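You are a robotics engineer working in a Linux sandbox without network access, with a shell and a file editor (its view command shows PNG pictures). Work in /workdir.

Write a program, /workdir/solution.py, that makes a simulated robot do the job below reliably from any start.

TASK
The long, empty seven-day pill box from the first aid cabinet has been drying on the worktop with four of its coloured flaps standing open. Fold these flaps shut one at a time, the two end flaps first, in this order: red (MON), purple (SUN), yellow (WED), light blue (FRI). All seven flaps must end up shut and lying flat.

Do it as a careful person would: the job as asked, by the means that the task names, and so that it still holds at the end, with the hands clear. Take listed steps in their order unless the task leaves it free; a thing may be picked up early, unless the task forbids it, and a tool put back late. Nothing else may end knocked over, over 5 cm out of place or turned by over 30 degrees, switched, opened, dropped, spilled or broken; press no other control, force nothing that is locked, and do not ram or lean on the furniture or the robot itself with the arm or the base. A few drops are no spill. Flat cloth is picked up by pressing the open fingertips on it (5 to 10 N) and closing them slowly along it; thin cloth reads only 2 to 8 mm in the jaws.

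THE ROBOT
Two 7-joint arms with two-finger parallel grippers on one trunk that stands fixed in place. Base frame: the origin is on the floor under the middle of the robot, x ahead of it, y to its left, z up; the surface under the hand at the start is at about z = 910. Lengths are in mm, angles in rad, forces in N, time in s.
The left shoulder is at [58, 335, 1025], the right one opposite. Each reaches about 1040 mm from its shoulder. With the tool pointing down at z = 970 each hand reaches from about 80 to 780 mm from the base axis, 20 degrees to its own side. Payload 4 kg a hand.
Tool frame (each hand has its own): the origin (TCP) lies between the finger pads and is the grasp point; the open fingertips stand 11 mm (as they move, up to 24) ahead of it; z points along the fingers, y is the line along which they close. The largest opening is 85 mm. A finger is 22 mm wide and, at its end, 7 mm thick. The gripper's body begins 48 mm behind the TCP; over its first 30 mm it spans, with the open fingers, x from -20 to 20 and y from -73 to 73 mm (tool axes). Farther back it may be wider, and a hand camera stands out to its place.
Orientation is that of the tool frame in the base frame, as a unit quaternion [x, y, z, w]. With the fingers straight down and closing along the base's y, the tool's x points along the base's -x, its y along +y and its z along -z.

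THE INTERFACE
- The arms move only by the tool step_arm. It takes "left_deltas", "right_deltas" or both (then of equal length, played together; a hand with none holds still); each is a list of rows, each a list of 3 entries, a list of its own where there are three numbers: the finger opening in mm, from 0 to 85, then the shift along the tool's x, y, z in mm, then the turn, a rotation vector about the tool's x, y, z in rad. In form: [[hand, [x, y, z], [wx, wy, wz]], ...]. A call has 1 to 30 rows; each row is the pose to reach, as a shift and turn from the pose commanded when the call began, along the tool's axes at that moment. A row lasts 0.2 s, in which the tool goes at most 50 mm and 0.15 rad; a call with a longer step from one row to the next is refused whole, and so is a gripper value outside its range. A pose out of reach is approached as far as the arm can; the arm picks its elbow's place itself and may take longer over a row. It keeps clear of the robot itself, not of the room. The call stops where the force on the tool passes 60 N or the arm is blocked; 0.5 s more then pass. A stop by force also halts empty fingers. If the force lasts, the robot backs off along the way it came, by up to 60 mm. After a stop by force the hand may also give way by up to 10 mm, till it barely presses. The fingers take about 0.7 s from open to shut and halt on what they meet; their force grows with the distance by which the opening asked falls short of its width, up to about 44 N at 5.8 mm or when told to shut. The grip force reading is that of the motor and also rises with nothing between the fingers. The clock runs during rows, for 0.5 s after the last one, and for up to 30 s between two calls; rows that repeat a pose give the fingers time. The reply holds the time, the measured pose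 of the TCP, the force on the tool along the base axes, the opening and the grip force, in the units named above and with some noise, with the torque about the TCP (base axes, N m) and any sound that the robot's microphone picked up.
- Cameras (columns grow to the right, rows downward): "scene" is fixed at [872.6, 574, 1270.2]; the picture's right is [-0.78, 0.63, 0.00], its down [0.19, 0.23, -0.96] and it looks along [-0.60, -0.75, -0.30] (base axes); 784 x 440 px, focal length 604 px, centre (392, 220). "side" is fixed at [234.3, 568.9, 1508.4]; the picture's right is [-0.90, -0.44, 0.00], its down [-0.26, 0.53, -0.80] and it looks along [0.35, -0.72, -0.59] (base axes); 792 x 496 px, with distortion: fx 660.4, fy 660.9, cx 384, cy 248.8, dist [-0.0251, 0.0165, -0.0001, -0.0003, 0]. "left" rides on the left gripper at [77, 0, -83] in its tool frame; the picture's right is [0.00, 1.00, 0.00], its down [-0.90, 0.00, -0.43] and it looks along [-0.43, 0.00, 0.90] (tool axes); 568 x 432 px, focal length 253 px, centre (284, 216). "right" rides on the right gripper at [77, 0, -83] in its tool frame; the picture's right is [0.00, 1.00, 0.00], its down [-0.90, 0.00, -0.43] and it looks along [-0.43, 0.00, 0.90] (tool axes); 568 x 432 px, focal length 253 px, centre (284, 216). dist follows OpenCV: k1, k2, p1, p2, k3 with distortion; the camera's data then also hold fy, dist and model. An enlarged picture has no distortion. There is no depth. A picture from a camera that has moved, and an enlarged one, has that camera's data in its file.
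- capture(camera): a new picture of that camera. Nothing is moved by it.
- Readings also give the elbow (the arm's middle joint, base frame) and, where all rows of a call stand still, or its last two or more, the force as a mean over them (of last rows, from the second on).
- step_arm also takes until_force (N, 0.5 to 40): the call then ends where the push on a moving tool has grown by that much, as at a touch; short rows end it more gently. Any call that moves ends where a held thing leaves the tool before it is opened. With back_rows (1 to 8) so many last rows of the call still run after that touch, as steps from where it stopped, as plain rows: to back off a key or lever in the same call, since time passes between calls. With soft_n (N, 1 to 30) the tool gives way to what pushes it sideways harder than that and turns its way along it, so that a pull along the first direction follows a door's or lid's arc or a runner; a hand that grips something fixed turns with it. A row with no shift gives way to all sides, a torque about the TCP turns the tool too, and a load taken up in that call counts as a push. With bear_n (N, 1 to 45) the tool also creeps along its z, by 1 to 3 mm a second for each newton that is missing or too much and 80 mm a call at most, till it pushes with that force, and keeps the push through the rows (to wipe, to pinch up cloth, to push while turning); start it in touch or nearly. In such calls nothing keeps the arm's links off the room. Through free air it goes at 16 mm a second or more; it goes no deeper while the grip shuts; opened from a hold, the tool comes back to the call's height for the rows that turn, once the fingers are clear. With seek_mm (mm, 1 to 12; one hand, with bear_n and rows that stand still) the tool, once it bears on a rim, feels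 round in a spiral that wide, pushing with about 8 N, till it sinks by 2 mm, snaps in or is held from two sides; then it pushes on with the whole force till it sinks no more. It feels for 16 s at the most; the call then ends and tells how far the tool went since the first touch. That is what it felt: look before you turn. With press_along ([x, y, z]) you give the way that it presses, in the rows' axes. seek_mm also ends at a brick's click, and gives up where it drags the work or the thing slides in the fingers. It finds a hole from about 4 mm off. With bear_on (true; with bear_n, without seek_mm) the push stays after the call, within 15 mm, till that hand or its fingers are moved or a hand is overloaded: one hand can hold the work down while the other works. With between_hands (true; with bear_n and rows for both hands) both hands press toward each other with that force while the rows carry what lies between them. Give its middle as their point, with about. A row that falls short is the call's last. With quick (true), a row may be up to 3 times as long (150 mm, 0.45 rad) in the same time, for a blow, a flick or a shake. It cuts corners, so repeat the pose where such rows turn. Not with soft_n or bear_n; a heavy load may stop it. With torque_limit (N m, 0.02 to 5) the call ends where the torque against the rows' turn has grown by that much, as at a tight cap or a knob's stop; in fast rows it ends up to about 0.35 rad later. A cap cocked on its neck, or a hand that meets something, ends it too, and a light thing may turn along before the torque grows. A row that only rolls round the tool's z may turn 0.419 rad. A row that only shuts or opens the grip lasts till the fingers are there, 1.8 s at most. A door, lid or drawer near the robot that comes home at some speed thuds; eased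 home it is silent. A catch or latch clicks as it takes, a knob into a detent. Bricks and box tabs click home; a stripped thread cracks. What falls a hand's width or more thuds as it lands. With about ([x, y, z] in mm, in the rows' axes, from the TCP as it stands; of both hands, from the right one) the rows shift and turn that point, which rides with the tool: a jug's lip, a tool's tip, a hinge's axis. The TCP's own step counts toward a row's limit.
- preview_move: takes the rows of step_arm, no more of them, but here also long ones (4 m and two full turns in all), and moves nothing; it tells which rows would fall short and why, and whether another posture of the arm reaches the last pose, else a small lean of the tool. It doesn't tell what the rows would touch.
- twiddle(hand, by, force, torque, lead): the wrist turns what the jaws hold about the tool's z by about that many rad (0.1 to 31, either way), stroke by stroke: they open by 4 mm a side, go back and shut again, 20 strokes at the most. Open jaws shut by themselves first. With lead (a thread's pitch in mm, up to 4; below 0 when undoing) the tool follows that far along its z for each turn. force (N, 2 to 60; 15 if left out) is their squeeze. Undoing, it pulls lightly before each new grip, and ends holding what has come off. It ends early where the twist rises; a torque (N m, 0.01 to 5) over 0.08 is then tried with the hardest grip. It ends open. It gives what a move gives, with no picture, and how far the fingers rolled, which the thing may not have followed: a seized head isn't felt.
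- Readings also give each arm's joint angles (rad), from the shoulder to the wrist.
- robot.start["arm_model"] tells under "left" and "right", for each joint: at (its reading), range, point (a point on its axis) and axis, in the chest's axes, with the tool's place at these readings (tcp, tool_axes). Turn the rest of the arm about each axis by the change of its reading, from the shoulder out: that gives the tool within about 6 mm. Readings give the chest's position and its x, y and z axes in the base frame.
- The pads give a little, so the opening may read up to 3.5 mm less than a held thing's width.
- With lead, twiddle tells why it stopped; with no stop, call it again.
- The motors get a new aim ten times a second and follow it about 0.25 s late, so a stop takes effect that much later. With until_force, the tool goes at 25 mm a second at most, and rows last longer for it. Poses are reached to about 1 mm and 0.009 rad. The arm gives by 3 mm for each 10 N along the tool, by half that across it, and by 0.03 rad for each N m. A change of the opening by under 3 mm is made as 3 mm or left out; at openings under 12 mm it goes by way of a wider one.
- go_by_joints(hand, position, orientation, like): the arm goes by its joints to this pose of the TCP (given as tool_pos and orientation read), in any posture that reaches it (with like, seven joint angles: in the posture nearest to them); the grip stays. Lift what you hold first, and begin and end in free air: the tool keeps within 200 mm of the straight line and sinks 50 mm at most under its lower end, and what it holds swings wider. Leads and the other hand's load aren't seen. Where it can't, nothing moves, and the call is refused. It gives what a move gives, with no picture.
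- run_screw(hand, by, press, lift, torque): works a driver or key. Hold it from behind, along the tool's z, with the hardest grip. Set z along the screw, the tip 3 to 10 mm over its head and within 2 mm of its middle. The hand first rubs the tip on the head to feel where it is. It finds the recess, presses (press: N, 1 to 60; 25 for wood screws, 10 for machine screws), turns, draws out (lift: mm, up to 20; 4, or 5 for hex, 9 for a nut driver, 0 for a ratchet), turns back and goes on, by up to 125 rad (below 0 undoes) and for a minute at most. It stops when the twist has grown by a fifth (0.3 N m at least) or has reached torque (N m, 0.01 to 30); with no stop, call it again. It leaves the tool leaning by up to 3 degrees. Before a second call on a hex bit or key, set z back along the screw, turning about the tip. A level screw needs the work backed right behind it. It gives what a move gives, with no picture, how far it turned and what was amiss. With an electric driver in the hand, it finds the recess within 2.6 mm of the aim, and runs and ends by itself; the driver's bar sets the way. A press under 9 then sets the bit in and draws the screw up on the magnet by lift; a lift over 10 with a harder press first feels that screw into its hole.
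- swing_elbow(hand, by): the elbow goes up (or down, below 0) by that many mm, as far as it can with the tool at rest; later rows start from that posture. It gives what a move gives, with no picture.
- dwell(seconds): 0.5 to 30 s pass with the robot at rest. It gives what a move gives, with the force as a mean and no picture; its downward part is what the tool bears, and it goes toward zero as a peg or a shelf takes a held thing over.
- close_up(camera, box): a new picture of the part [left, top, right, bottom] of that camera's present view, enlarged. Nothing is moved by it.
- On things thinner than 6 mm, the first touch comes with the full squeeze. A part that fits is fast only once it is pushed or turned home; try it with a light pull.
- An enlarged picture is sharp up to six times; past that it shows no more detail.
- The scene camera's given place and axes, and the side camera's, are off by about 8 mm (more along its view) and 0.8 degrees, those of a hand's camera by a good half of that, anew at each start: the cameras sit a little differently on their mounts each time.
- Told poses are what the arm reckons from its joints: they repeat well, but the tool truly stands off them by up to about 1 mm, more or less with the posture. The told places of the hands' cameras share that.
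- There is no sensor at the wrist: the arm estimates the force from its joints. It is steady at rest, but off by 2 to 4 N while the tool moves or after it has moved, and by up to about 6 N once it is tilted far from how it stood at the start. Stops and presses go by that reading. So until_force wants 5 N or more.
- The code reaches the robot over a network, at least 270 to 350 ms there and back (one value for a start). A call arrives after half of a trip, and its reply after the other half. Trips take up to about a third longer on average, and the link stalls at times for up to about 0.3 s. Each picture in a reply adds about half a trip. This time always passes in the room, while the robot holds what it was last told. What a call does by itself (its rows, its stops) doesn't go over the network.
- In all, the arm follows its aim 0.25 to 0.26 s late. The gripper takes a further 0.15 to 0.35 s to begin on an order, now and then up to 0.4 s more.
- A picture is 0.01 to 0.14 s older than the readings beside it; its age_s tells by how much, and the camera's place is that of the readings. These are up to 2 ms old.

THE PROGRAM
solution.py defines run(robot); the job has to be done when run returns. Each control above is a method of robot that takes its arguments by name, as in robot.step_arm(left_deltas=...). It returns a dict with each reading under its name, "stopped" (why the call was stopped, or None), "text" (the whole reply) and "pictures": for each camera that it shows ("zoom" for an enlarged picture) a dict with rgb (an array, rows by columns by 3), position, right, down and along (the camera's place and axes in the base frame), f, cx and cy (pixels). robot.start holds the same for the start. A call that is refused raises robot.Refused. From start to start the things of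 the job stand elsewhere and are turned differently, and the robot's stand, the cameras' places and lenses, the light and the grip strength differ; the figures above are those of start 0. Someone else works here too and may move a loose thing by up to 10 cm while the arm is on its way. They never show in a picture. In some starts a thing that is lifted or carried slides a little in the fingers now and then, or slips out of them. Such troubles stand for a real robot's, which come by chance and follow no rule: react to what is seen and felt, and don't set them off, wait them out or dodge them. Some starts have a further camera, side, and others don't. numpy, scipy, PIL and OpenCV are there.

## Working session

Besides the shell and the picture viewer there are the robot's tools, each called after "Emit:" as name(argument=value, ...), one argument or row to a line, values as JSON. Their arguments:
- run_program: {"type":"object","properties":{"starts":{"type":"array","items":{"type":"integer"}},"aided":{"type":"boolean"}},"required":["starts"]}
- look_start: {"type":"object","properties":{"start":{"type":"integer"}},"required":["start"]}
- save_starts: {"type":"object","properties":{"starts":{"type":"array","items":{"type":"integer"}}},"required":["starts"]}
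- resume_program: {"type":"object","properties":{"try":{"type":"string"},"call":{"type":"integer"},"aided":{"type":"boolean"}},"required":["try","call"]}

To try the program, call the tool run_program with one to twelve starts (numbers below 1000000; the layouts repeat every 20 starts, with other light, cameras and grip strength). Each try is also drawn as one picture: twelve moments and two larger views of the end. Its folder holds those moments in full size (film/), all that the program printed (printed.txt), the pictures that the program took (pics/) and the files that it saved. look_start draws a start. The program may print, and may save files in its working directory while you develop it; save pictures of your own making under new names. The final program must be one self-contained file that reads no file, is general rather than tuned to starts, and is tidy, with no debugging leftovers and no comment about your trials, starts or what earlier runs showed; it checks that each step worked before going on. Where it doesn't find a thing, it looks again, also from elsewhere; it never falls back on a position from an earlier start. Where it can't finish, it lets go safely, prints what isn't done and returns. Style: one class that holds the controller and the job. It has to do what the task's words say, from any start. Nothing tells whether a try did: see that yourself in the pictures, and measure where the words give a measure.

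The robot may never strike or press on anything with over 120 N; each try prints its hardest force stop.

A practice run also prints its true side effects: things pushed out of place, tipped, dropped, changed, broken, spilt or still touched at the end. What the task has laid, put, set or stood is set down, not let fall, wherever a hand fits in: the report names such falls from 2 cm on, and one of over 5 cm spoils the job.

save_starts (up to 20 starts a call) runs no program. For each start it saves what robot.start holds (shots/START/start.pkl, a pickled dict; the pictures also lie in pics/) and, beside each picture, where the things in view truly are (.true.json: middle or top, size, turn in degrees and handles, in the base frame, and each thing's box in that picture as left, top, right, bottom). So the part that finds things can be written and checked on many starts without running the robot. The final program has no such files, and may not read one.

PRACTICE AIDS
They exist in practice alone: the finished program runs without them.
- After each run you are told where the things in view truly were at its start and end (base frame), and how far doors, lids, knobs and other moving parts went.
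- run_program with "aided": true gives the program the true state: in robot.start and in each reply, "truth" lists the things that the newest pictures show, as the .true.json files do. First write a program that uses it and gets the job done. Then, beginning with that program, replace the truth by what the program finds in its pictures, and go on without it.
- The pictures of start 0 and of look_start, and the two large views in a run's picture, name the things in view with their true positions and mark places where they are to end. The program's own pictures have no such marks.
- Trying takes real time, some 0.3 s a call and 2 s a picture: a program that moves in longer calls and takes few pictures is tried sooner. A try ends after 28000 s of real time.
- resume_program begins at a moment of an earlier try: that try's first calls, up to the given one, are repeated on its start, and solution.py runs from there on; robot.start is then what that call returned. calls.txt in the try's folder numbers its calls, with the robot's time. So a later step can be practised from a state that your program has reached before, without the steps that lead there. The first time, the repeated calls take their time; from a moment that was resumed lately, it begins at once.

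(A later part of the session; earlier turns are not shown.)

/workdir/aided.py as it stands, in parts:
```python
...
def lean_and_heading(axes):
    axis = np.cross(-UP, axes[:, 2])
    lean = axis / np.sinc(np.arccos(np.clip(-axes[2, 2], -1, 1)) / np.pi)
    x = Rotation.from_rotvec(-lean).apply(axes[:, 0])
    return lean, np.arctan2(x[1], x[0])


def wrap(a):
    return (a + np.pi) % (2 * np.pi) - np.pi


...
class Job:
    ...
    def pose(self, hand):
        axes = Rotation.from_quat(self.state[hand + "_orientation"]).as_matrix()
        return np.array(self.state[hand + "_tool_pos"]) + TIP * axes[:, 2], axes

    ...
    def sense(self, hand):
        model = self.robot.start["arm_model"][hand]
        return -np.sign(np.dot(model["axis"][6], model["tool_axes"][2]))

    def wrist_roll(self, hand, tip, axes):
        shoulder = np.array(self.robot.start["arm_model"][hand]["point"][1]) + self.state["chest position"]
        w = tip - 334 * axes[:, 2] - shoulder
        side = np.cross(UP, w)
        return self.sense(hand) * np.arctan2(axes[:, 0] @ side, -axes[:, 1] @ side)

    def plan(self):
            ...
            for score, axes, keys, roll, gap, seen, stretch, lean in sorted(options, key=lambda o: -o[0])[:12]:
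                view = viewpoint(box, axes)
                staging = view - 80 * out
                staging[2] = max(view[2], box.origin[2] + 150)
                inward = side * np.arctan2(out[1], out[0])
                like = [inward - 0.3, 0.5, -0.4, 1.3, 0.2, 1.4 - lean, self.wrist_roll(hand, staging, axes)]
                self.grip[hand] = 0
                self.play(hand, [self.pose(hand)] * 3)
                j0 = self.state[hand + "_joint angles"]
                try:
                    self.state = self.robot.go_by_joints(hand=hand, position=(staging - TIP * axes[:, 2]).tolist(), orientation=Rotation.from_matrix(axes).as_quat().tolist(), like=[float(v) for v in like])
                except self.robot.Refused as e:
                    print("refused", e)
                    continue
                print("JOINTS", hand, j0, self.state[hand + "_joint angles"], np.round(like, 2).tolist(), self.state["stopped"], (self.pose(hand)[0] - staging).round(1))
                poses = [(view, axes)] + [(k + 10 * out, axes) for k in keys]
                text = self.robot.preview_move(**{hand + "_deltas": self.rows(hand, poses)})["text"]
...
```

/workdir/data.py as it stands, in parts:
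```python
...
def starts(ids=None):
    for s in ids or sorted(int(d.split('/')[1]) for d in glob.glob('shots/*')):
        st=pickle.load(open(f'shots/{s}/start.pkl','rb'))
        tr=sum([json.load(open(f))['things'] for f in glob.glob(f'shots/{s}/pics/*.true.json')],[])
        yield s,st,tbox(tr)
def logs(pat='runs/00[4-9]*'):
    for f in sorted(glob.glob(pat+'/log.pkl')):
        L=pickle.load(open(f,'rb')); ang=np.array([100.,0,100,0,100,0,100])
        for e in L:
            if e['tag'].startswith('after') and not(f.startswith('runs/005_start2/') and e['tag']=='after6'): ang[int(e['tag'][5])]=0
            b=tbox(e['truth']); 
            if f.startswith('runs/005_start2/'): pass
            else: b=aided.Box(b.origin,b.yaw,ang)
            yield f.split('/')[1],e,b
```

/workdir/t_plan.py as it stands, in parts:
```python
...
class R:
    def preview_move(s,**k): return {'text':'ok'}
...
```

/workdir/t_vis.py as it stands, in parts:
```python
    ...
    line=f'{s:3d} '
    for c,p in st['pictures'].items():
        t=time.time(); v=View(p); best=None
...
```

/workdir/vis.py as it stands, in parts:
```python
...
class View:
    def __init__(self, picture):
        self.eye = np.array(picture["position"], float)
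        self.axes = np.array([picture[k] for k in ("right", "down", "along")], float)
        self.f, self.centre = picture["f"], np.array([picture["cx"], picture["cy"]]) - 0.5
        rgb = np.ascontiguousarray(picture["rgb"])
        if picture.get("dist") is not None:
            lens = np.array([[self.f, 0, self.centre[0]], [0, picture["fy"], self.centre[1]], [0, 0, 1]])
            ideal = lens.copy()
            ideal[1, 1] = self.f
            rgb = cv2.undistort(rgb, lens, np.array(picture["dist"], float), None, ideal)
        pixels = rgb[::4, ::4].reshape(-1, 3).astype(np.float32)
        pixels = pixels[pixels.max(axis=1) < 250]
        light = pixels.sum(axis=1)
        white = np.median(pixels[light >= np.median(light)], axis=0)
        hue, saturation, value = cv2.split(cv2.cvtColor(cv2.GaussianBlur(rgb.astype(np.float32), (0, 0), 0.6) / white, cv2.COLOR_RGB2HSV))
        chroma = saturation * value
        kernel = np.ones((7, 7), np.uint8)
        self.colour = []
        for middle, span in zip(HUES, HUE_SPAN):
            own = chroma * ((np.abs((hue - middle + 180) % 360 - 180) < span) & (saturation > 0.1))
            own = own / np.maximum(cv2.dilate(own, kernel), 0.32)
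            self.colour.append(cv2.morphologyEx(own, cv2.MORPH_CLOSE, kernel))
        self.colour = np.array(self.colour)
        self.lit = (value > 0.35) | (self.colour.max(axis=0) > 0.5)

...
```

```bash
cd /workdir; cat > final.py <<'E'
"""Folds the open flaps of a seven-day pill box shut, one at a time, with a closed fingertip.

The box is found by fitting a model of its seven coloured flaps to the pictures. One hand then
reaches behind each flap, leads it along its arc, presses it home and looks at the result.
Lengths are in mm, flap angles in degrees (0 is shut) and all other angles in rad.
A hand's pose is the middle of its closed fingertips ("tip") and the matrix of its tool axes.
"""
import itertools
from collections import namedtuple

import cv2
import numpy as np
from scipy.spatial.transform import Rotation

UP = np.array([0.0, 0.0, 1.0])

# The job.
DAYS = ("MON", "TUE", "WED", "THU", "FRI", "SAT", "SUN")
ORDER = (0, 6, 2, 4)
OPEN = 100.0
WORKTOP = 910.0

# The box. Points on a flap are given as (along the hinge, out from it, through the flap).
PITCH, HINGE_HEIGHT, FLAP_LENGTH, FLAP_THICKNESS = 26.0, 23.0, 46.0, 2.0
FLAP_SOLIDS = np.array([list(itertools.product((-11.7, 11.7), (0.5, 41.7), (0.0, 1.6))),
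                        list(itertools.product((-6.7, 6.7), (41.7, 45.3), (0.1, 1.1)))])
FLAP_GRID = np.array(list(itertools.product((-12, 0, 12), np.linspace(0, FLAP_LENGTH, 4), (0,))))
HUES = (1, 29, 51, 127, 202, 240, 289)
HUE_SPANS = (14, 11, 11, 30, 17, 18, 24)

# The closed hand, in tool axes from its tip.
TIP_FROM_TCP, WRIST_BEHIND_TIP = 24.0, 334.0
TIP_CORNERS = np.array(list(itertools.product((-10.0, 10.0), (-6.5, 6.5), (0.0,))))
HAND_LEVELS, HAND_HALF_X, HAND_HALF_Y = (0, 36, 44, 88, 160), (11, 11, 20, 20, 45), (8, 15, 33, 64, 50)
LENS, CAMERA_BODY, CAMERA_RADIUS = np.array([77.0, 0, -107]), np.array([82.0, 0, -117]), 28.0
LENS_ALONG, LENS_DOWN = np.array([-0.43, 0, 0.90]), np.array([-0.90, 0, -0.43])

# How the hand works.
HOVER, HIGH = FLAP_LENGTH + 23, 150.0  # tip heights over the hinges: above the flaps, and for travel
GAP = 14.0                             # room left between the hand and what it must not touch
CLUTTER = 30.0                         # height allowed for other things lying on the worktop
STRETCH = 705.0                        # the wrist's greatest distance from the shoulder
WRIST_ROLL = (-2.3, 2.75)              # the part of the last joint's range to work in
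PRESS_FORCES = (9, 9, 12, 15, 18)      # one for each attempt at a flap

Box = namedtuple("Box", "origin yaw angles")  # origin: the middle of the hinge line; yaw: MON to SUN
View = namedtuple("View", "eye axes f centre gain")
Patch = namedtuple("Patch", "view corner zoom gain")


# ---- The box's geometry ----

def along(box):
    return np.array([np.cos(box.yaw), np.sin(box.yaw), 0.0])


def outward(box, angle):
    """The direction from the hinge to the free end of a flap that stands at this angle."""
    c, s = np.cos(np.radians(angle)), np.sin(np.radians(angle))
    return np.array([c * np.sin(box.yaw), -c * np.cos(box.yaw), s])


def hinge(box, day):
    return box.origin + (day - 3) * PITCH * along(box)


def on_flap(box, day, points=FLAP_GRID):
    angle = box.angles[day]
    return hinge(box, day) + points @ np.array([along(box), outward(box, angle), outward(box, angle + 90)])


def with_angle(box, day, angle):
    return box._replace(angles=box.angles[:day] + (angle,) + box.angles[day + 1:])


def apart(a, b):
    return max(np.linalg.norm(hinge(a, day) - hinge(b, day)) for day in (0, 6))


# ---- Finding the box in a picture ----

def read_picture(picture, eye_error=0.0):
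    """Rates each pixel for each flap: 1 if it has its colour, -1 if not, 0 if it is too dark to tell."""
    f, centre = picture["f"], np.array([picture["cx"], picture["cy"]]) - 0.5
    rgb = np.ascontiguousarray(picture["rgb"])
    if picture.get("dist") is not None:
        lens, ideal = (np.array([[f, 0, centre[0]], [0, fy, centre[1]], [0, 0, 1]]) for fy in (picture["fy"], f))
        rgb = cv2.undistort(rgb, lens, np.array(picture["dist"], float), None, ideal)
    rgb = cv2.GaussianBlur(rgb.astype(np.float32), (0, 0), 0.6)

    pixels = rgb[::4, ::4].reshape(-1, 3)
    pixels = pixels[pixels.max(axis=1) <= max(250, np.percentile(pixels.max(axis=1), 20))]
    light = pixels.sum(axis=1)
    white = np.median(pixels[light >= np.median(light)], axis=0) + 1
    hue, saturation, value = cv2.split(cv2.cvtColor(rgb / white, cv2.COLOR_RGB2HSV))

    kernel, colours = np.ones((7, 7), np.uint8), []
    for middle, span in zip(HUES, HUE_SPANS):
        chroma = saturation * value * ((np.abs((hue - middle + 180) % 360 - 180) < span) & (saturation > 0.1))
        share = chroma / np.maximum(cv2.dilate(chroma, kernel), 0.32)
        colours.append(cv2.morphologyEx(share, cv2.MORPH_CLOSE, kernel))  # closing fills the lettering
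    colours = np.array(colours)
    lit = (value > 0.35) | (colours.max(axis=0) > 0.5)
    axes = np.array([picture[name] for name in ("right", "down", "along")], float)
    return View(np.array(picture["position"], float) - eye_error, axes, f, centre, (2 * colours - 1) * lit)


def project(view, points):
    q = (points - view.eye) @ view.axes.T
    return view.centre + view.f * q[..., :2] / np.maximum(q[..., 2:], 1.0)


def guess_boxes(view, angles, height):
    """Rough poses, from blobs of the flaps' colours that lie in a row at the right spacing."""
    model, spots = Box(height * UP, 0.0, angles), []
    for day in range(7):
        middle = on_flap(model, day).mean(axis=0)
        _, _, stats, blobs = cv2.connectedComponentsWithStats((view.gain[day] > 0.2).astype(np.uint8))
        for k in 1 + np.argsort(-stats[1:, cv2.CC_STAT_AREA])[:8]:
            ray = np.append((blobs[k] - view.centre) / view.f, 1) @ view.axes
            if stats[k, cv2.CC_STAT_AREA] >= 10 and ray[2] < -0.1:
                place = view.eye + ray * (middle[2] - view.eye[2]) / ray[2]
                spots.append((day, complex(*middle[:2]), complex(*place[:2])))
    if len(spots) < 3:
        return []
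    days, wanted, seen = (np.array(column) for column in zip(*spots))
    guesses = {}
    for a, b in itertools.combinations(range(len(spots)), 2):
        turn = (seen[b] - seen[a]) / (wanted[b] - wanted[a]) if days[b] - days[a] >= 2 else 0
        if not 0.7 < abs(turn) < 1.4:
            continue
        agree = np.abs(seen[a] + (wanted - wanted[a]) * turn / abs(turn) - seen) < 18
        votes = len(set(days[agree]))
        if votes >= 3:
            w, s = wanted[agree], seen[agree]
            yaw = np.angle(np.vdot(w - w.mean(), s - s.mean()))
            origin = s.mean() - w.mean() * np.exp(1j * yaw)
            guesses[agree.tobytes()] = (votes, Box(np.array([origin.real, origin.imag, height]), yaw, angles))
    return [box for _, box in sorted(guesses.values(), key=lambda guess: -guess[0])[:3]]


def cut_patch(view, box):
    """The enlarged part of the view round the box."""
    bounds = np.array(list(itertools.product((-115, 115), (-45, 70), (0, 55))))
    pixels = project(view, box.origin + bounds @ np.array([along(box), outward(box, 0), UP]))
    size = np.array(view.gain.shape[:0:-1])
    low = np.clip(pixels.min(axis=0), 0, size - 2).astype(int)
    high = np.clip(pixels.max(axis=0), low + 2, size).astype(int)
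    zoom = int(np.clip(round(600 / max(high - low)), 2, 4))
    gain = [cv2.resize(g[low[1]:high[1], low[0]:high[0]], None, fx=zoom, fy=zoom) for g in view.gain]
    return Patch(view, low, zoom, np.array(gain))


def compare(patch, box):
    """Draws the flaps over the patch; gives each one's score and the most it could be, in pixels."""
    corners = np.array([on_flap(box, day, FLAP_SOLIDS) for day in range(7)])
    pixels = (project(patch.view, corners) - patch.corner + 0.5) * patch.zoom - 0.5
    pixels = np.clip(16 * pixels, -1e5, 1e5).astype(np.int32)
    labels = np.zeros(patch.gain.shape[1:], np.uint8)
    for day in sorted(range(7), key=lambda d: -abs((hinge(box, d) - patch.view.eye) @ along(box))):
        for solid in pixels[day]:
            cv2.fillConvexPoly(labels, cv2.convexHull(solid), day + 1, shift=4)
    drawn = np.flatnonzero(labels)
    days = labels.ravel()[drawn].astype(int) - 1
    gain = patch.gain.reshape(7, -1)[days, drawn] / patch.zoom ** 2
    return np.bincount(days, gain, 7), np.bincount(days, np.abs(gain), 7)


def score(patch, box):
    return compare(patch, box)[0].sum()


def quality(patch, box):
    """How many flaps are seen where the box has them, and how well they match in all (-1 to 1)."""
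    got, most = compare(patch, box)
    return int(((got > 0.4 * most) & (most > 15)).sum()), got.sum() / (most.sum() + 1)


def fit_pose(patch, box, step, free_depth):
    moves = [(along(box), 0), (outward(box, 0), 0), (np.zeros(3), 1 / 70)]
    if free_depth:
        ray = box.origin - patch.view.eye
        moves.append((2 * ray / np.linalg.norm(ray), 0))
    best = score(patch, box)
    while step > 0.1:
        before = best
        for (shift, turn), size in itertools.product(moves, (step, -step)):
            trial = Box(box.origin + size * shift, box.yaw + size * turn, box.angles)
            value = score(patch, trial)
            if value > best:
                box, best = trial, value
        if best == before:
            step /= 2
    return box


def fit_angles(patch, box):
    """A flap counts as shut if its colour shows there and no other angle fits clearly better."""
    for day in range(7):
        scores = {angle: score(patch, with_angle(box, day, angle)) for angle in range(0, 126, 5)}
        got, most = compare(patch, with_angle(box, day, 0))
        angle = max(range(10, 126, 5), key=scores.get)
        shut = got[day] > 0 and scores[angle] - scores[0] < 0.05 * most[day]
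        box = with_angle(box, day, 0 if shut else angle)
    return box


def locate(view, angles, height, close):
    """The best match in a view as (quality, box), or None. From close by, depth and flaps are fitted too."""
    matches = []
    for guess in guess_boxes(view, angles, height):
        patch = cut_patch(view, guess)
        box = fit_pose(patch, guess, 8.0, close)
        matches.append((score(patch, box), patch, box))
    if not matches:
        return None
    _, patch, box = max(matches, key=lambda match: match[0])
    if close:
        box = fit_pose(patch, fit_angles(patch, box), 1.0, True)
    flaps, match = quality(patch, box)
    if flaps < 3 or match < 0.4 or abs(box.origin[2] - height) > 45:
        return None
    return flaps + match, box


# ---- The hand's geometry ----

def attitude(lean, heading):
    """Tool axes: pointing down with the camera toward the heading, then leant by a rotation vector."""
    c, s = np.cos(heading), np.sin(heading)
    return Rotation.from_rotvec(lean).as_matrix() @ np.array([[c, s, 0], [s, -c, 0], [0, 0, -1.0]])


def distance_to_hand(points, tip, axes):
    q = (points - tip) @ axes
    level = -q[:, 2]
    gaps = [np.abs(q[:, 0]) - np.interp(level, HAND_LEVELS, HAND_HALF_X),
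            0.8 * (np.abs(q[:, 1]) - np.interp(level, HAND_LEVELS, HAND_HALF_Y)), -level]
    gripper = np.linalg.norm(np.maximum(gaps, 0), axis=0)
    return min(gripper.min(), np.linalg.norm(q - CAMERA_BODY, axis=1).min() - CAMERA_RADIUS)


def all_in_sight(points, tip, axes):
    """Whether the hand's camera has all the points in its picture, none of them behind the fingers."""
    rays = (points - tip) @ axes - LENS
    depth = rays @ LENS_ALONG
    framed = (np.abs(rays[:, 1]) < 1.05 * depth) & (np.abs(rays @ LENS_DOWN) < 0.8 * depth)
    share = (LENS[0] - 14) / np.maximum(-rays[:, 0], 1e-6)
    passing = LENS + share[:, None] * rays
    hidden = (share < 1) & (passing[:, 2] < 0) & (
        np.abs(passing[:, 1]) < np.interp(-passing[:, 2], HAND_LEVELS, HAND_HALF_Y))
    return (framed & ~hidden).all()


def viewpoint(box, axes, height=HOVER, aside=0.0):
    """The nearest place for the tip, at least that high, from which the camera sees the whole box."""
    points = np.vstack([on_flap(box, day) + margin for day in range(7)
                        for margin in 12 * np.vstack([axes.T[:2], -axes.T[:2]])])
    middle = box.origin + 15 * outward(box, 0) + 10 * UP
    for distance, slant in itertools.product(range(170, 340, 10), np.radians([20, 15, 10])):
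        tip = middle + axes @ (np.array([distance * np.sin(slant), aside, -distance * np.cos(slant)]) - LENS)
        if tip[2] >= box.origin[2] + height and all_in_sight(points, tip, axes):
            break
    return tip


def over(box, tip, height=HOVER):
    return np.append(tip[:2], box.origin[2] + height)


def stroke(box, day, axes):
    """The tip's way from behind a flap along its arc, and its place on the shut flap, straight below."""
    corners, front = TIP_CORNERS @ axes.T, outward(box, 0)

    def foremost(direction):
        weights = np.exp(corners @ direction / 1.5)
        return weights @ corners / weights.sum()

    def standoff(angle):
        return (corners @ outward(box, angle - 90)).max() + FLAP_THICKNESS

    lowest = foremost(-UP)
    pivot = hinge(box, day) - (lowest @ along(box)) * along(box)
    ahead = 0.55 * FLAP_LENGTH - lowest @ front
    radii = ((ahead + standoff(30) / 2) / np.cos(np.pi / 6), 0.75 * FLAP_LENGTH - foremost(front)[2])
    arc = [pivot + np.interp(a, (30, 90), radii) * outward(box, a) + standoff(a) * outward(box, a + 90)
           for a in np.arange(max(box.angles[day], OPEN) + 5, 29, -5)]
    flap = on_flap(with_angle(box, day, max(box.angles[day], OPEN)), day)
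    while distance_to_hand(flap, arc[0], axes) < GAP:
        arc.insert(0, arc[0] - 3 * front)
    return arc, pivot + ahead * front + standoff(0) * UP


def room_to_work(box, axes):
    """The least gap between the hand and other flaps, or things lying nearby, over all the strokes."""
    ring = np.array([[r * np.cos(a), r * np.sin(a), 0] for r in range(70, 200, 25) for a in np.arange(0, 6.3, 0.26)])
    gaps = []
    for day in ORDER:
        arc, pressed = stroke(box, day, axes)
        others = np.vstack([on_flap(box, k) for k in range(7) if abs(k - day) > 1])
        gaps += [distance_to_hand(others, tip, axes) for tip in arc[::3] + [pressed]]
        gaps.append(distance_to_hand(ring + over(box, pressed, CLUTTER - HINGE_HEIGHT), pressed, axes))
        box = with_angle(box, day, 0)
    return min(gaps)


def extremes(box, axes):
    """The outermost places that the tip visits in the work."""
    places = []
    for day in (0, 6):
        arc, pressed = stroke(box, day, axes)
        places += [over(box, arc[0]), arc[0], pressed, over(box, pressed)]
    return places


class PillBoxCloser:
    """The controller and the job."""

    def __init__(self, robot):
        self.robot, self.state = robot, robot.start
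        self.opening = {hand: min(robot.start[hand + "_width"], 85) for hand in ("left", "right")}
        self.box = None            # the latest estimate
        self.hand = None           # the working hand
        self.axes = None           # its tool axes in the work
        self.planned_for = None    # the estimate for which those were chosen
        self.failed_stances = 0
        self.mount_error = {}      # how far each hand's camera is off its told place, in tool axes
        self.done = []

    # ---- Moving ----

    def pose(self, hand):
        axes = Rotation.from_quat(self.state[hand + "_orientation"]).as_matrix()
        return np.array(self.state[hand + "_tool_pos"]) + TIP_FROM_TCP * axes[:, 2], axes

    def shoulder(self, hand):
        model = self.robot.start["arm_model"][hand]
        return np.array(self.state["chest position"]) + np.array(model["point"][1]) @ np.array(self.state["chest axes"])

    def away_from(self, hand, place):
        """The level direction from the hand's shoulder to a place."""
        direction = (place - self.shoulder(hand)) * (1, 1, 0)
        return direction / np.linalg.norm(direction)

    def joint_sense(self, hand, joint):
        """1 if the joint, in the start posture, turns left-handed about the downward direction, else -1."""
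        return np.sign(self.robot.start["arm_model"][hand]["axis"][joint][2])

    def wrist_roll(self, hand, tip, axes):
        """The last joint's angle for this pose, with the elbow up."""
        left = np.cross(UP, self.away_from(hand, tip - WRIST_BEHIND_TIP * axes[:, 2]))
        return self.joint_sense(hand, 6) * np.arctan2(axes[:, 0] @ left, -axes[:, 1] @ left)

    def rows(self, hand, poses):
        start_tip, start_axes = self.pose(hand)
        rows = []
        for tip, axes in poses:
            shift = start_axes.T @ (tip - start_tip - TIP_FROM_TCP * (axes[:, 2] - start_axes[:, 2]))
            turn = Rotation.from_matrix(start_axes.T @ axes).as_rotvec()
            rows.append([self.opening[hand], shift.tolist(), turn.tolist()])
        return {hand + "_deltas": rows}

    def in_reach(self, hand, poses):
        return "short" not in self.robot.preview_move(**self.rows(hand, poses))["text"]

    def follow(self, hand, poses, **options):
        """Plays the poses as rows; tells whether the hand got to the last one without a stop."""
        for first in range(0, len(poses), 24):
            part = poses[first:first + 24]
            self.state = self.robot.step_arm(**self.rows(hand, part), **options)
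            if self.state["stopped"] or np.linalg.norm(self.pose(hand)[0] - part[-1][0]) > 5:
                return False
        return True

    def move(self, hand, tip, axes=None, step=30.0, **options):
        """Goes straight to a pose."""
        start_tip, start_axes = self.pose(hand)
        turn = Rotation.from_matrix(start_axes.T @ (start_axes if axes is None else axes)).as_rotvec()
        count = 1 + int(max(np.linalg.norm(tip - start_tip) / step, np.linalg.norm(turn) / 0.1))
        poses = [(start_tip + s * (tip - start_tip), start_axes @ Rotation.from_rotvec(s * turn).as_matrix())
                 for s in np.arange(1, count + 1) / count]
        return self.follow(hand, poses, **options)

    def rise(self, hand, height):
        """Lifts the tip to that height over the hinges; for travel it also draws back toward the shoulder."""
        tip = self.pose(hand)[0]
        lift = (self.box.origin[2] if self.box else WORKTOP + HINGE_HEIGHT) + height - tip[2]
        if lift > 2:
            back = lift * self.away_from(hand, tip) if height > HOVER else 0
            self.move(hand, tip + lift * UP - back, step=20)

    def travel(self, hand, tip, axes):
        """Goes to a high pose with the fingers closed, ending with the elbow up; tells whether it got there."""
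        self.rise(hand, HOVER)
        self.rise(hand, HIGH - 25)
        if self.opening[hand]:
            self.opening[hand] = 0
            self.follow(hand, [self.pose(hand)] * 3)
        out = self.away_from(hand, tip)
        bearing = self.joint_sense(hand, 0) * np.arctan2(out[1], out[0])
        like = [bearing - 0.3, 0.5, -0.4, 1.3, 0.2, 1.4 - np.arcsin(axes[:, 2] @ out), self.wrist_roll(hand, tip, axes)]
        try:
            self.state = self.robot.go_by_joints(hand=hand, position=(tip - TIP_FROM_TCP * axes[:, 2]).tolist(),
                                                 orientation=Rotation.from_matrix(axes).as_quat().tolist(),
                                                 like=[float(angle) for angle in like])
        except self.robot.Refused:
            return False
        return np.linalg.norm(self.pose(hand)[0] - tip) < 5

    def make_way_for(self, hand):
        """Parks the other hand in front of its own shoulder, unless it is already that far out."""
        other = "left" if hand == "right" else "right"
        shoulder = self.shoulder(other)
        side = np.sign(shoulder[1])
        if side * (self.pose(other)[0][1] - shoulder[1]) > 0 and other != self.hand:
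            return
        park = shoulder + (270, 15 * side, 110)
        self.rise(other, HOVER)
        if other == self.hand or not self.move(other, park):
            self.travel(other, park, attitude(np.zeros(3), -side * np.pi / 2))

    # ---- Looking ----

    def take_view(self, camera):
        picture = self.robot.capture(camera=camera)["pictures"][camera]
        error = self.pose(camera)[1] @ self.mount_error[camera] if camera in self.mount_error else 0.0
        return read_picture(picture, error)

    def best_sighting(self, views):
        angles = self.box.angles if self.box else tuple(OPEN if day in ORDER else 0 for day in range(7))
        height = self.box.origin[2] if self.box else WORKTOP + HINGE_HEIGHT
        sightings = [found for found in (locate(view, angles, height, False) for view in views) if found]
        rating, box = max(sightings, key=lambda found: found[0], default=(0, None))
        return box if rating > 4.4 else None

    def search(self):
        """Finds the box roughly: in new pictures of all cameras, else from lookouts over the worktop."""
        cameras = list(self.robot.start["pictures"])
        box = self.best_sighting(self.take_view(camera) for camera in cameras)
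        if box:
            return box
        for hand, (distance, lean, bearing) in itertools.product(
                ("right", "left"), ((430, 0.4, 0.6), (430, 0.4, 0.2), (400, 0.0, 0.7))):
            shoulder = self.shoulder(hand)
            bearing *= -np.sign(shoulder[1])
            out = np.array([np.cos(bearing), np.sin(bearing), 0])
            heading = bearing + 2.6 * self.joint_sense(hand, 6)
            self.make_way_for(hand)
            if self.travel(hand, shoulder + distance * out + 130 * UP, attitude(lean * np.cross(out, UP), heading)):
                self.hand, self.planned_for = hand, None
                box = self.best_sighting(self.take_view(camera) for camera in cameras)
                if box:
                    return box
        raise RuntimeError("the pill box was not found")

    def measure(self):
        """The box as the working hand's camera sees it now, or None."""
        found = locate(self.take_view(self.hand), self.box.angles, self.box.origin[2], True)
        return found[1] if found else None

    def still_there(self):
        """Whether the part of the box that the camera now sees is where it was measured."""
        patch = cut_patch(self.take_view(self.hand), self.box)
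        box = fit_pose(patch, self.box, 2.0, False)
        return quality(patch, box)[1] > 0.3 and np.linalg.norm(box.origin - self.box.origin) < 7

    def calibrate(self):
        """Finds the camera's mounting error from how the box seems to shift as the hand turns and leans."""
        hand, axes = self.hand, self.axes
        out = self.away_from(hand, self.box.origin)
        roll = np.sign(self.state[hand + "_joint angles"][6]) * self.joint_sense(hand, 6)
        lean = 0.4 if axes[:, 2] @ out < 0.3 else -0.3
        turned = axes @ Rotation.from_rotvec([0, 0, roll]).as_matrix()
        leant = Rotation.from_rotvec(lean * np.cross(out, UP)).as_matrix() @ axes
        sightings = []
        for looking in (axes, turned, leant, axes):
            tip = viewpoint(self.box, looking, HOVER + 15)
            if self.in_reach(hand, [(tip, looking)]) and self.move(hand, tip, looking):
                sightings.append((self.pose(hand)[1], self.measure()))
        boxes = [box for _, box in sightings]
        if len(boxes) < 2 or not all(boxes) or apart(boxes[0], boxes[-1]) > 3:
            return False
        # Unknowns: the true origin, then the error. Weak priors stand in for views that were out of reach.
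        left = [np.hstack([np.eye(3), looking]) for looking, _ in sightings]
        right = [box.origin for box in boxes]
        left.append(np.hstack([np.zeros((3, 3)), np.diag([1 / 5, 1 / 5, 1 / 9])]))
        right.append(np.zeros(3))
        left.append(np.eye(6)[2:3] / 4)
        right.append([(WORKTOP + HINGE_HEIGHT) / 4])
        solution = np.linalg.lstsq(np.vstack(left), np.concatenate(right), rcond=None)[0]
        self.mount_error[hand] = solution[3:]
        self.box = boxes[-1]._replace(origin=solution[:3])
        return True

    # ---- Taking up position ----

    def stances(self, hand):
        """Tool axes with which this hand can fold all flaps, the best first: upright, camera facing the box."""
        out, rated = self.away_from(hand, self.box.origin), []
        for lean, roll in itertools.product(np.radians(np.arange(0, 46, 5)), np.radians(np.arange(-90, 91, 15))):
            axes = attitude(lean * np.cross(out, UP), self.box.yaw - np.pi / 2 + roll)
            places = extremes(self.box, axes)
            wrists = np.array(places) - WRIST_BEHIND_TIP * axes[:, 2]
            if np.linalg.norm(wrists - self.shoulder(hand), axis=1).max() > STRETCH:
                continue
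            if all(WRIST_ROLL[0] < self.wrist_roll(hand, tip, axes) < WRIST_ROLL[1] for tip in places[::4]):
                room = room_to_work(self.box, axes)
                if room > GAP / 2:
                    rated.append((lean + 0.15 * abs(roll) - min(room, GAP) / 12, axes))
        return [axes for _, axes in sorted(rated, key=lambda stance: stance[0])]

    def stance_works(self, hand, axes):
        out = self.away_from(hand, self.box.origin)
        return self.in_reach(hand, [(tip + 10 * out, axes) for tip in extremes(self.box, axes)])

    def take_stance(self):
        """Chooses the hand and how to hold it, and brings it high over the box."""
        nearest = sorted(("left", "right"), key=lambda hand: np.linalg.norm(self.shoulder(hand) - self.box.origin)
                         - 100 * (hand == self.hand))
        for hand in nearest:
            for axes in self.stances(hand)[self.failed_stances:][:8]:
                self.make_way_for(hand)
                tip = viewpoint(self.box, axes) - 60 * self.away_from(hand, self.box.origin)
                tip[2] = max(tip[2], self.box.origin[2] + HIGH)
                if self.travel(hand, tip, axes):
                    self.hand, self.axes = hand, axes
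                    if self.stance_works(hand, axes):
                        self.planned_for = self.box
                        return
        raise RuntimeError("neither hand can reach the flaps")

    def inspect(self, aside=0.0):
        """Measures the box and its flaps from close by, following it if it lies elsewhere than thought."""
        for _ in range(12):
            if self.planned_for is None or apart(self.planned_for, self.box) > 25:
                self.take_stance()
                self.box = self.measure() or self.box
                if apart(self.planned_for, self.box) > 25:
                    continue
            if self.hand not in self.mount_error and not self.calibrate():
                self.box = self.measure() or self.search()
                continue
            if not self.move(self.hand, viewpoint(self.box, self.axes, aside=aside), self.axes):
                self.give_up_stance()
                continue
            before, self.box = self.box, self.measure() or self.search()
            if self.planned_for and apart(before, self.box) < 8:
                return
        raise RuntimeError("the pill box could not be measured")

    def give_up_stance(self):
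        self.planned_for = None
        self.failed_stances += 1

    # ---- The job ----

    def fold(self, day, force):
        """One stroke; tells whether it ended in a press at the height of a shut flap."""
        hand, axes = self.hand, self.axes
        arc, pressed = stroke(self.box, day, axes)
        if not self.move(hand, over(self.box, arc[0]), axes):
            self.give_up_stance()
            return False
        if not self.still_there():
            return False
        home = False
        if (self.move(hand, arc[0], axes, step=5, until_force=force) and self.still_there()
                and self.follow(hand, [(tip, axes) for tip in arc[1:]], until_force=force)):
            self.move(hand, pressed - 14 * UP, axes, step=1.6, until_force=force)
            home = -7 < self.pose(hand)[0][2] - pressed[2] < 5
            self.box = with_angle(self.box, day, 0)
        self.rise(hand, HOVER)
        return home

    def shut(self, day):
        pressed = False
        for attempt, force in enumerate(PRESS_FORCES):
            pressed = self.fold(day, force) or pressed
            self.inspect(aside=(0, 30, -30)[attempt % 3])
            if pressed and self.box.angles[day] == 0:
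                self.done.append(day)
                print(DAYS[day], "is shut")
                return
        raise RuntimeError("the %s flap would not shut" % DAYS[day])

    def withdraw(self):
        if self.hand:
            self.rise(self.hand, HOVER)
            self.rise(self.hand, HIGH + 30)

    def run(self):
        try:
            self.box = self.best_sighting(map(read_picture, self.robot.start["pictures"].values())) or self.search()
            self.inspect()
            for day in ORDER:
                self.shut(day)
            for day in range(7):
                if self.box.angles[day]:
                    self.shut(day)
            if any(self.box.angles):
                raise RuntimeError("not all flaps stay shut")
            print("All seven flaps are shut and lie flat.")
        except (RuntimeError, self.robot.Refused) as problem:
            left = [DAYS[day] for day in range(7)
                    if (day in ORDER and day not in self.done) or (self.box and self.box.angles[day])]
            print("Not finished: %s. Not known to be shut: %s." % (problem, ", ".join(left)))
        self.withdraw()


def run(robot):
    PillBoxCloser(robot).run()
E
cat > t_final.py <<'E'
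from data import *
import final as F, time, sys
class R: pass
if 'plan' in sys.argv:
  for s,st,b in starts():
    r=R(); r.start=st; j=F.PillBoxCloser(r); t=time.time()
    j.box=j.best_sighting(map(F.read_picture,st['pictures'].values())); t1=time.time()
    hand='left' if j.box.origin[1]>0 else 'right'
    S=j.stances(hand); ax=S[0]; lean,head=aided.lean_and_heading(ax)
    print(s,'err %.0f %.1f'%(np.linalg.norm(j.box.origin-b.origin),np.degrees(aided.wrap(j.box.yaw-b.yaw))),hand,len(S),'lean %.0f roll %.0f room %.1f j7 %.2f'%(np.degrees(np.linalg.norm(lean)),np.degrees(aided.wrap(head-j.box.yaw+np.pi/2)),F.room_to_work(j.box,ax),j.wrist_roll(hand,j.box.origin,ax)),'%.1f %.1f'%(t1-t,time.time()-t1))
if 'ang' in sys.argv:
  for n,e,b in logs():
    if e['tag'] in('view','after6','after4') and not n.startswith('005_start2'):
        v=F.read_picture(e['pic']); q,f=F.locate(v,tuple(b.angles),933,True); p=F.cut_patch(v,f); mar=[]
        for d in range(7):
            if b.angles[d]==0:
                g=F.with_angle(f,d,0); got,most=F.compare(p,g)
                mar.append((max(F.score(p,F.with_angle(f,d,a)) for a in range(10,60,5))-got.sum())/most[d])
        print(n,e['tag'],'%.2f'%q,f.angles,np.round(mar,2))
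E
python3 t_final.py plan ang
```

```text
0 err 3 -0.1 left 50 lean 5 roll 0 room 14.5 j7 -1.01 0.8 0.5
1 err 3 0.3 left 58 lean 0 roll -30 room 15.9 j7 -1.93 0.7 0.5
2 err 1 0.2 right 78 lean 0 roll 0 room 15.7 j7 0.14 0.8 0.6
3 err 15 -0.2 left 60 lean 0 roll 0 room 15.7 j7 1.57 0.6 0.6
4 err 11 -0.5 right 72 lean 5 roll 0 room 15.1 j7 -0.33 0.9 0.6
5 err 5 -0.0 right 54 lean 5 roll 15 room 22.1 j7 -2.11 1.3 0.5
6 err 10 -0.2 right 59 lean 5 roll 0 room 14.5 j7 1.01 0.9 0.6
7 err 10 -0.4 left 67 lean 0 roll 0 room 15.7 j7 -0.68 0.7 0.6
8 err 14 -0.0 right 42 lean 15 roll -90 room 19.2 j7 -1.75 0.8 0.5
9 err 11 -1.5 right 1 lean 45 roll -30 room 10.0 j7 2.57 0.6 0.2
10 err 10 0.5 right 51 lean 5 roll -15 room 22.0 j7 1.78 0.5 0.5
11 err 2 0.1 right 65 lean 0 roll -45 room 16.3 j7 2.60 1.1 0.5
12 err 16 0.7 left 48 lean 5 roll 0 room 14.6 j7 -0.87 0.8 0.5
13 err 24 1.0 right 13 lean 35 roll 45 room 15.6 j7 -2.02 0.8 0.3
14 err 7 0.8 left 59 lean 0 roll 0 room 15.7 j7 -1.18 0.9 0.6
15 err 9 0.1 left 66 lean 0 roll 0 room 15.7 j7 1.12 0.6 0.6
16 err 4 -0.4 left 68 lean 0 roll 30 room 15.9 j7 2.43 0.8 0.6
17 err 19 0.4 left 53 lean 10 roll 15 room 22.2 j7 2.51 0.6 0.5
18 err 7 0.4 right 17 lean 25 roll -15 room 15.7 j7 0.77 0.9 0.4
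19 err 9 0.4 right 75 lean 0 roll 0 room 15.7 j7 0.03 0.9 0.6
004_start0 view 7.95 (100, 0, 100, 0, 100, 0, 100) [-0.08 -0.02 -0.05]
004_start0 after6 7.90 (0, 0, 100, 0, 100, 0, 0) [-0.41 -0.38 -0.2  -0.13 -0.08]
004_start0 after4 7.85 (0, 0, 0, 0, 0, 0, 0) [-0.26 -0.22 -0.14 -0.13 -0.07 -0.1  -0.14]
004_start9 view 7.99 (100, 0, 100, 0, 100, 0, 100) [-0.28 -0.21 -0.25]
004_start9 after6 6.89 (35, 0, 100, 0, 100, 0, 0) [-0.14 -0.59 -0.45 -0.27 -0.27]
004_start9 after4 7.96 (0, 0, 0, 0, 0, 0, 0) [-0.51 -0.45 -0.35 -0.29 -0.22 -0.26 -0.36]
005_start18 view 7.98 (100, 0, 100, 0, 100, 0, 100) [-0.16 -0.05  0.01]
005_start18 after6 7.97 (0, 0, 100, 0, 100, 0, 0) [-0.23 -0.17 -0.04  0.   -0.02]
005_start18 after4 7.96 (0, 0, 0, 0, 0, 0, 0) [-0.23 -0.17 -0.08 -0.04 -0.    0.   -0.02]
005_start5 view 7.98 (100, 0, 100, 0, 100, 0, 100) [-0.08 -0.02 -0.09]
005_start5 after6 7.95 (0, 0, 100, 0, 100, 0, 0) [-0.14 -0.09 -0.03 -0.1  -0.16]
005_start5 after4 7.94 (0, 0, 0, 0, 0, 0, 0) [-0.15 -0.09 -0.04 -0.04 -0.06 -0.11 -0.18]
005_start8 view 6.84 (100, 0, 100, 0, 100, 0, 100) [-0.04 -0.07 -0.1 ]
005_start8 after6 7.75 (0, 0, 100, 0, 100, 0, 0) [-0.04 -0.04 -0.08 -0.12 -0.18]
005_start8 after4 7.90 (0, 0, 0, 0, 0, 0, 0) [-0.05 -0.04 -0.07 -0.09 -0.1  -0.15 -0.23]
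005_start9 view 7.99 (100, 0, 100, 0, 100, 0, 100) [-0.27 -0.25 -0.3 ]
005_start9 after6 7.99 (0, 0, 100, 0, 100, 0, 0) [-0.31 -0.26 -0.24 -0.3  -0.31]
005_start9 after4 7.99 (0, 0, 0, 0, 0, 0, 0) [-0.34 -0.27 -0.3  -0.3  -0.34 -0.41 -0.41]
006_start11 view 7.98 (100, 0, 100, 0, 100, 0, 100) [-0.12 -0.04 -0.01]
006_start11 after6 7.97 (0, 0, 100, 0, 100, 0, 0) [-0.13 -0.1  -0.03 -0.01 -0.06]
006_start11 after4 7.97 (0, 0, 0, 0, 0, 0, 0) [-0.22 -0.2  -0.1  -0.08 -0.04 -0.02 -0.06]
006_start13 view 7.98 (100, 0, 100, 0, 100, 0, 100) [-0.16 -0.16 -0.18]
006_start13 after6 7.95 (0, 0, 100, 0, 100, 0, 0) [-0.24 -0.19 -0.18 -0.23 -0.25]
006_start13 after4 7.95 (0, 0, 0, 0, 0, 0, 0) [-0.42 -0.36 -0.28 -0.22 -0.2  -0.22 -0.31]
006_start17 view 7.98 (100, 0, 100, 0, 100, 0, 100) [-0.14 -0.06 -0.12]
006_start17 after6 7.95 (0, 0, 100, 0, 100, 0, 0) [-0.19 -0.15 -0.07 -0.13 -0.19]
006_start17 after4 7.93 (0, 0, 0, 0, 0, 0, 0) [-0.23 -0.19 -0.12 -0.09 -0.11 -0.15 -0.23]
006_start2 view 7.95 (100, 0, 100, 0, 100, 0, 100) [-0.07 -0.01 -0.07]
006_start2 after6 7.90 (0, 0, 100, 0, 100, 0, 0) [-0.14 -0.09 -0.01 -0.07 -0.09]
006_start2 after4 7.90 (0, 0, 0, 0, 0, 0, 0) [-0.16 -0.09 -0.03 -0.01 -0.03 -0.07 -0.1 ]
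006_start38 view 7.89 (100, 0, 100, 0, 100, 0, 100) [-0.15 -0.06  0.  ]
006_start38 after6 7.82 (0, 0, 100, 0, 100, 0, 0) [-0.19 -0.17 -0.06  0.   -0.02]
006_start38 after4 7.82 (0, 0, 0, 0, 0, 0, 0) [-0.19 -0.17 -0.09 -0.05 -0.02  0.   -0.02]
006_start7 view 7.96 (100, 0, 100, 0, 100, 0, 100) [-0.09 -0.   -0.07]
006_start7 after6 7.94 (0, 0, 100, 0, 100, 0, 0) [-0.13 -0.09 -0.   -0.08 -0.15]
006_start7 after4 7.92 (0, 0, 0, 0, 0, 0, 0) [-0.16 -0.11 -0.04 -0.01 -0.03 -0.08 -0.15]
```

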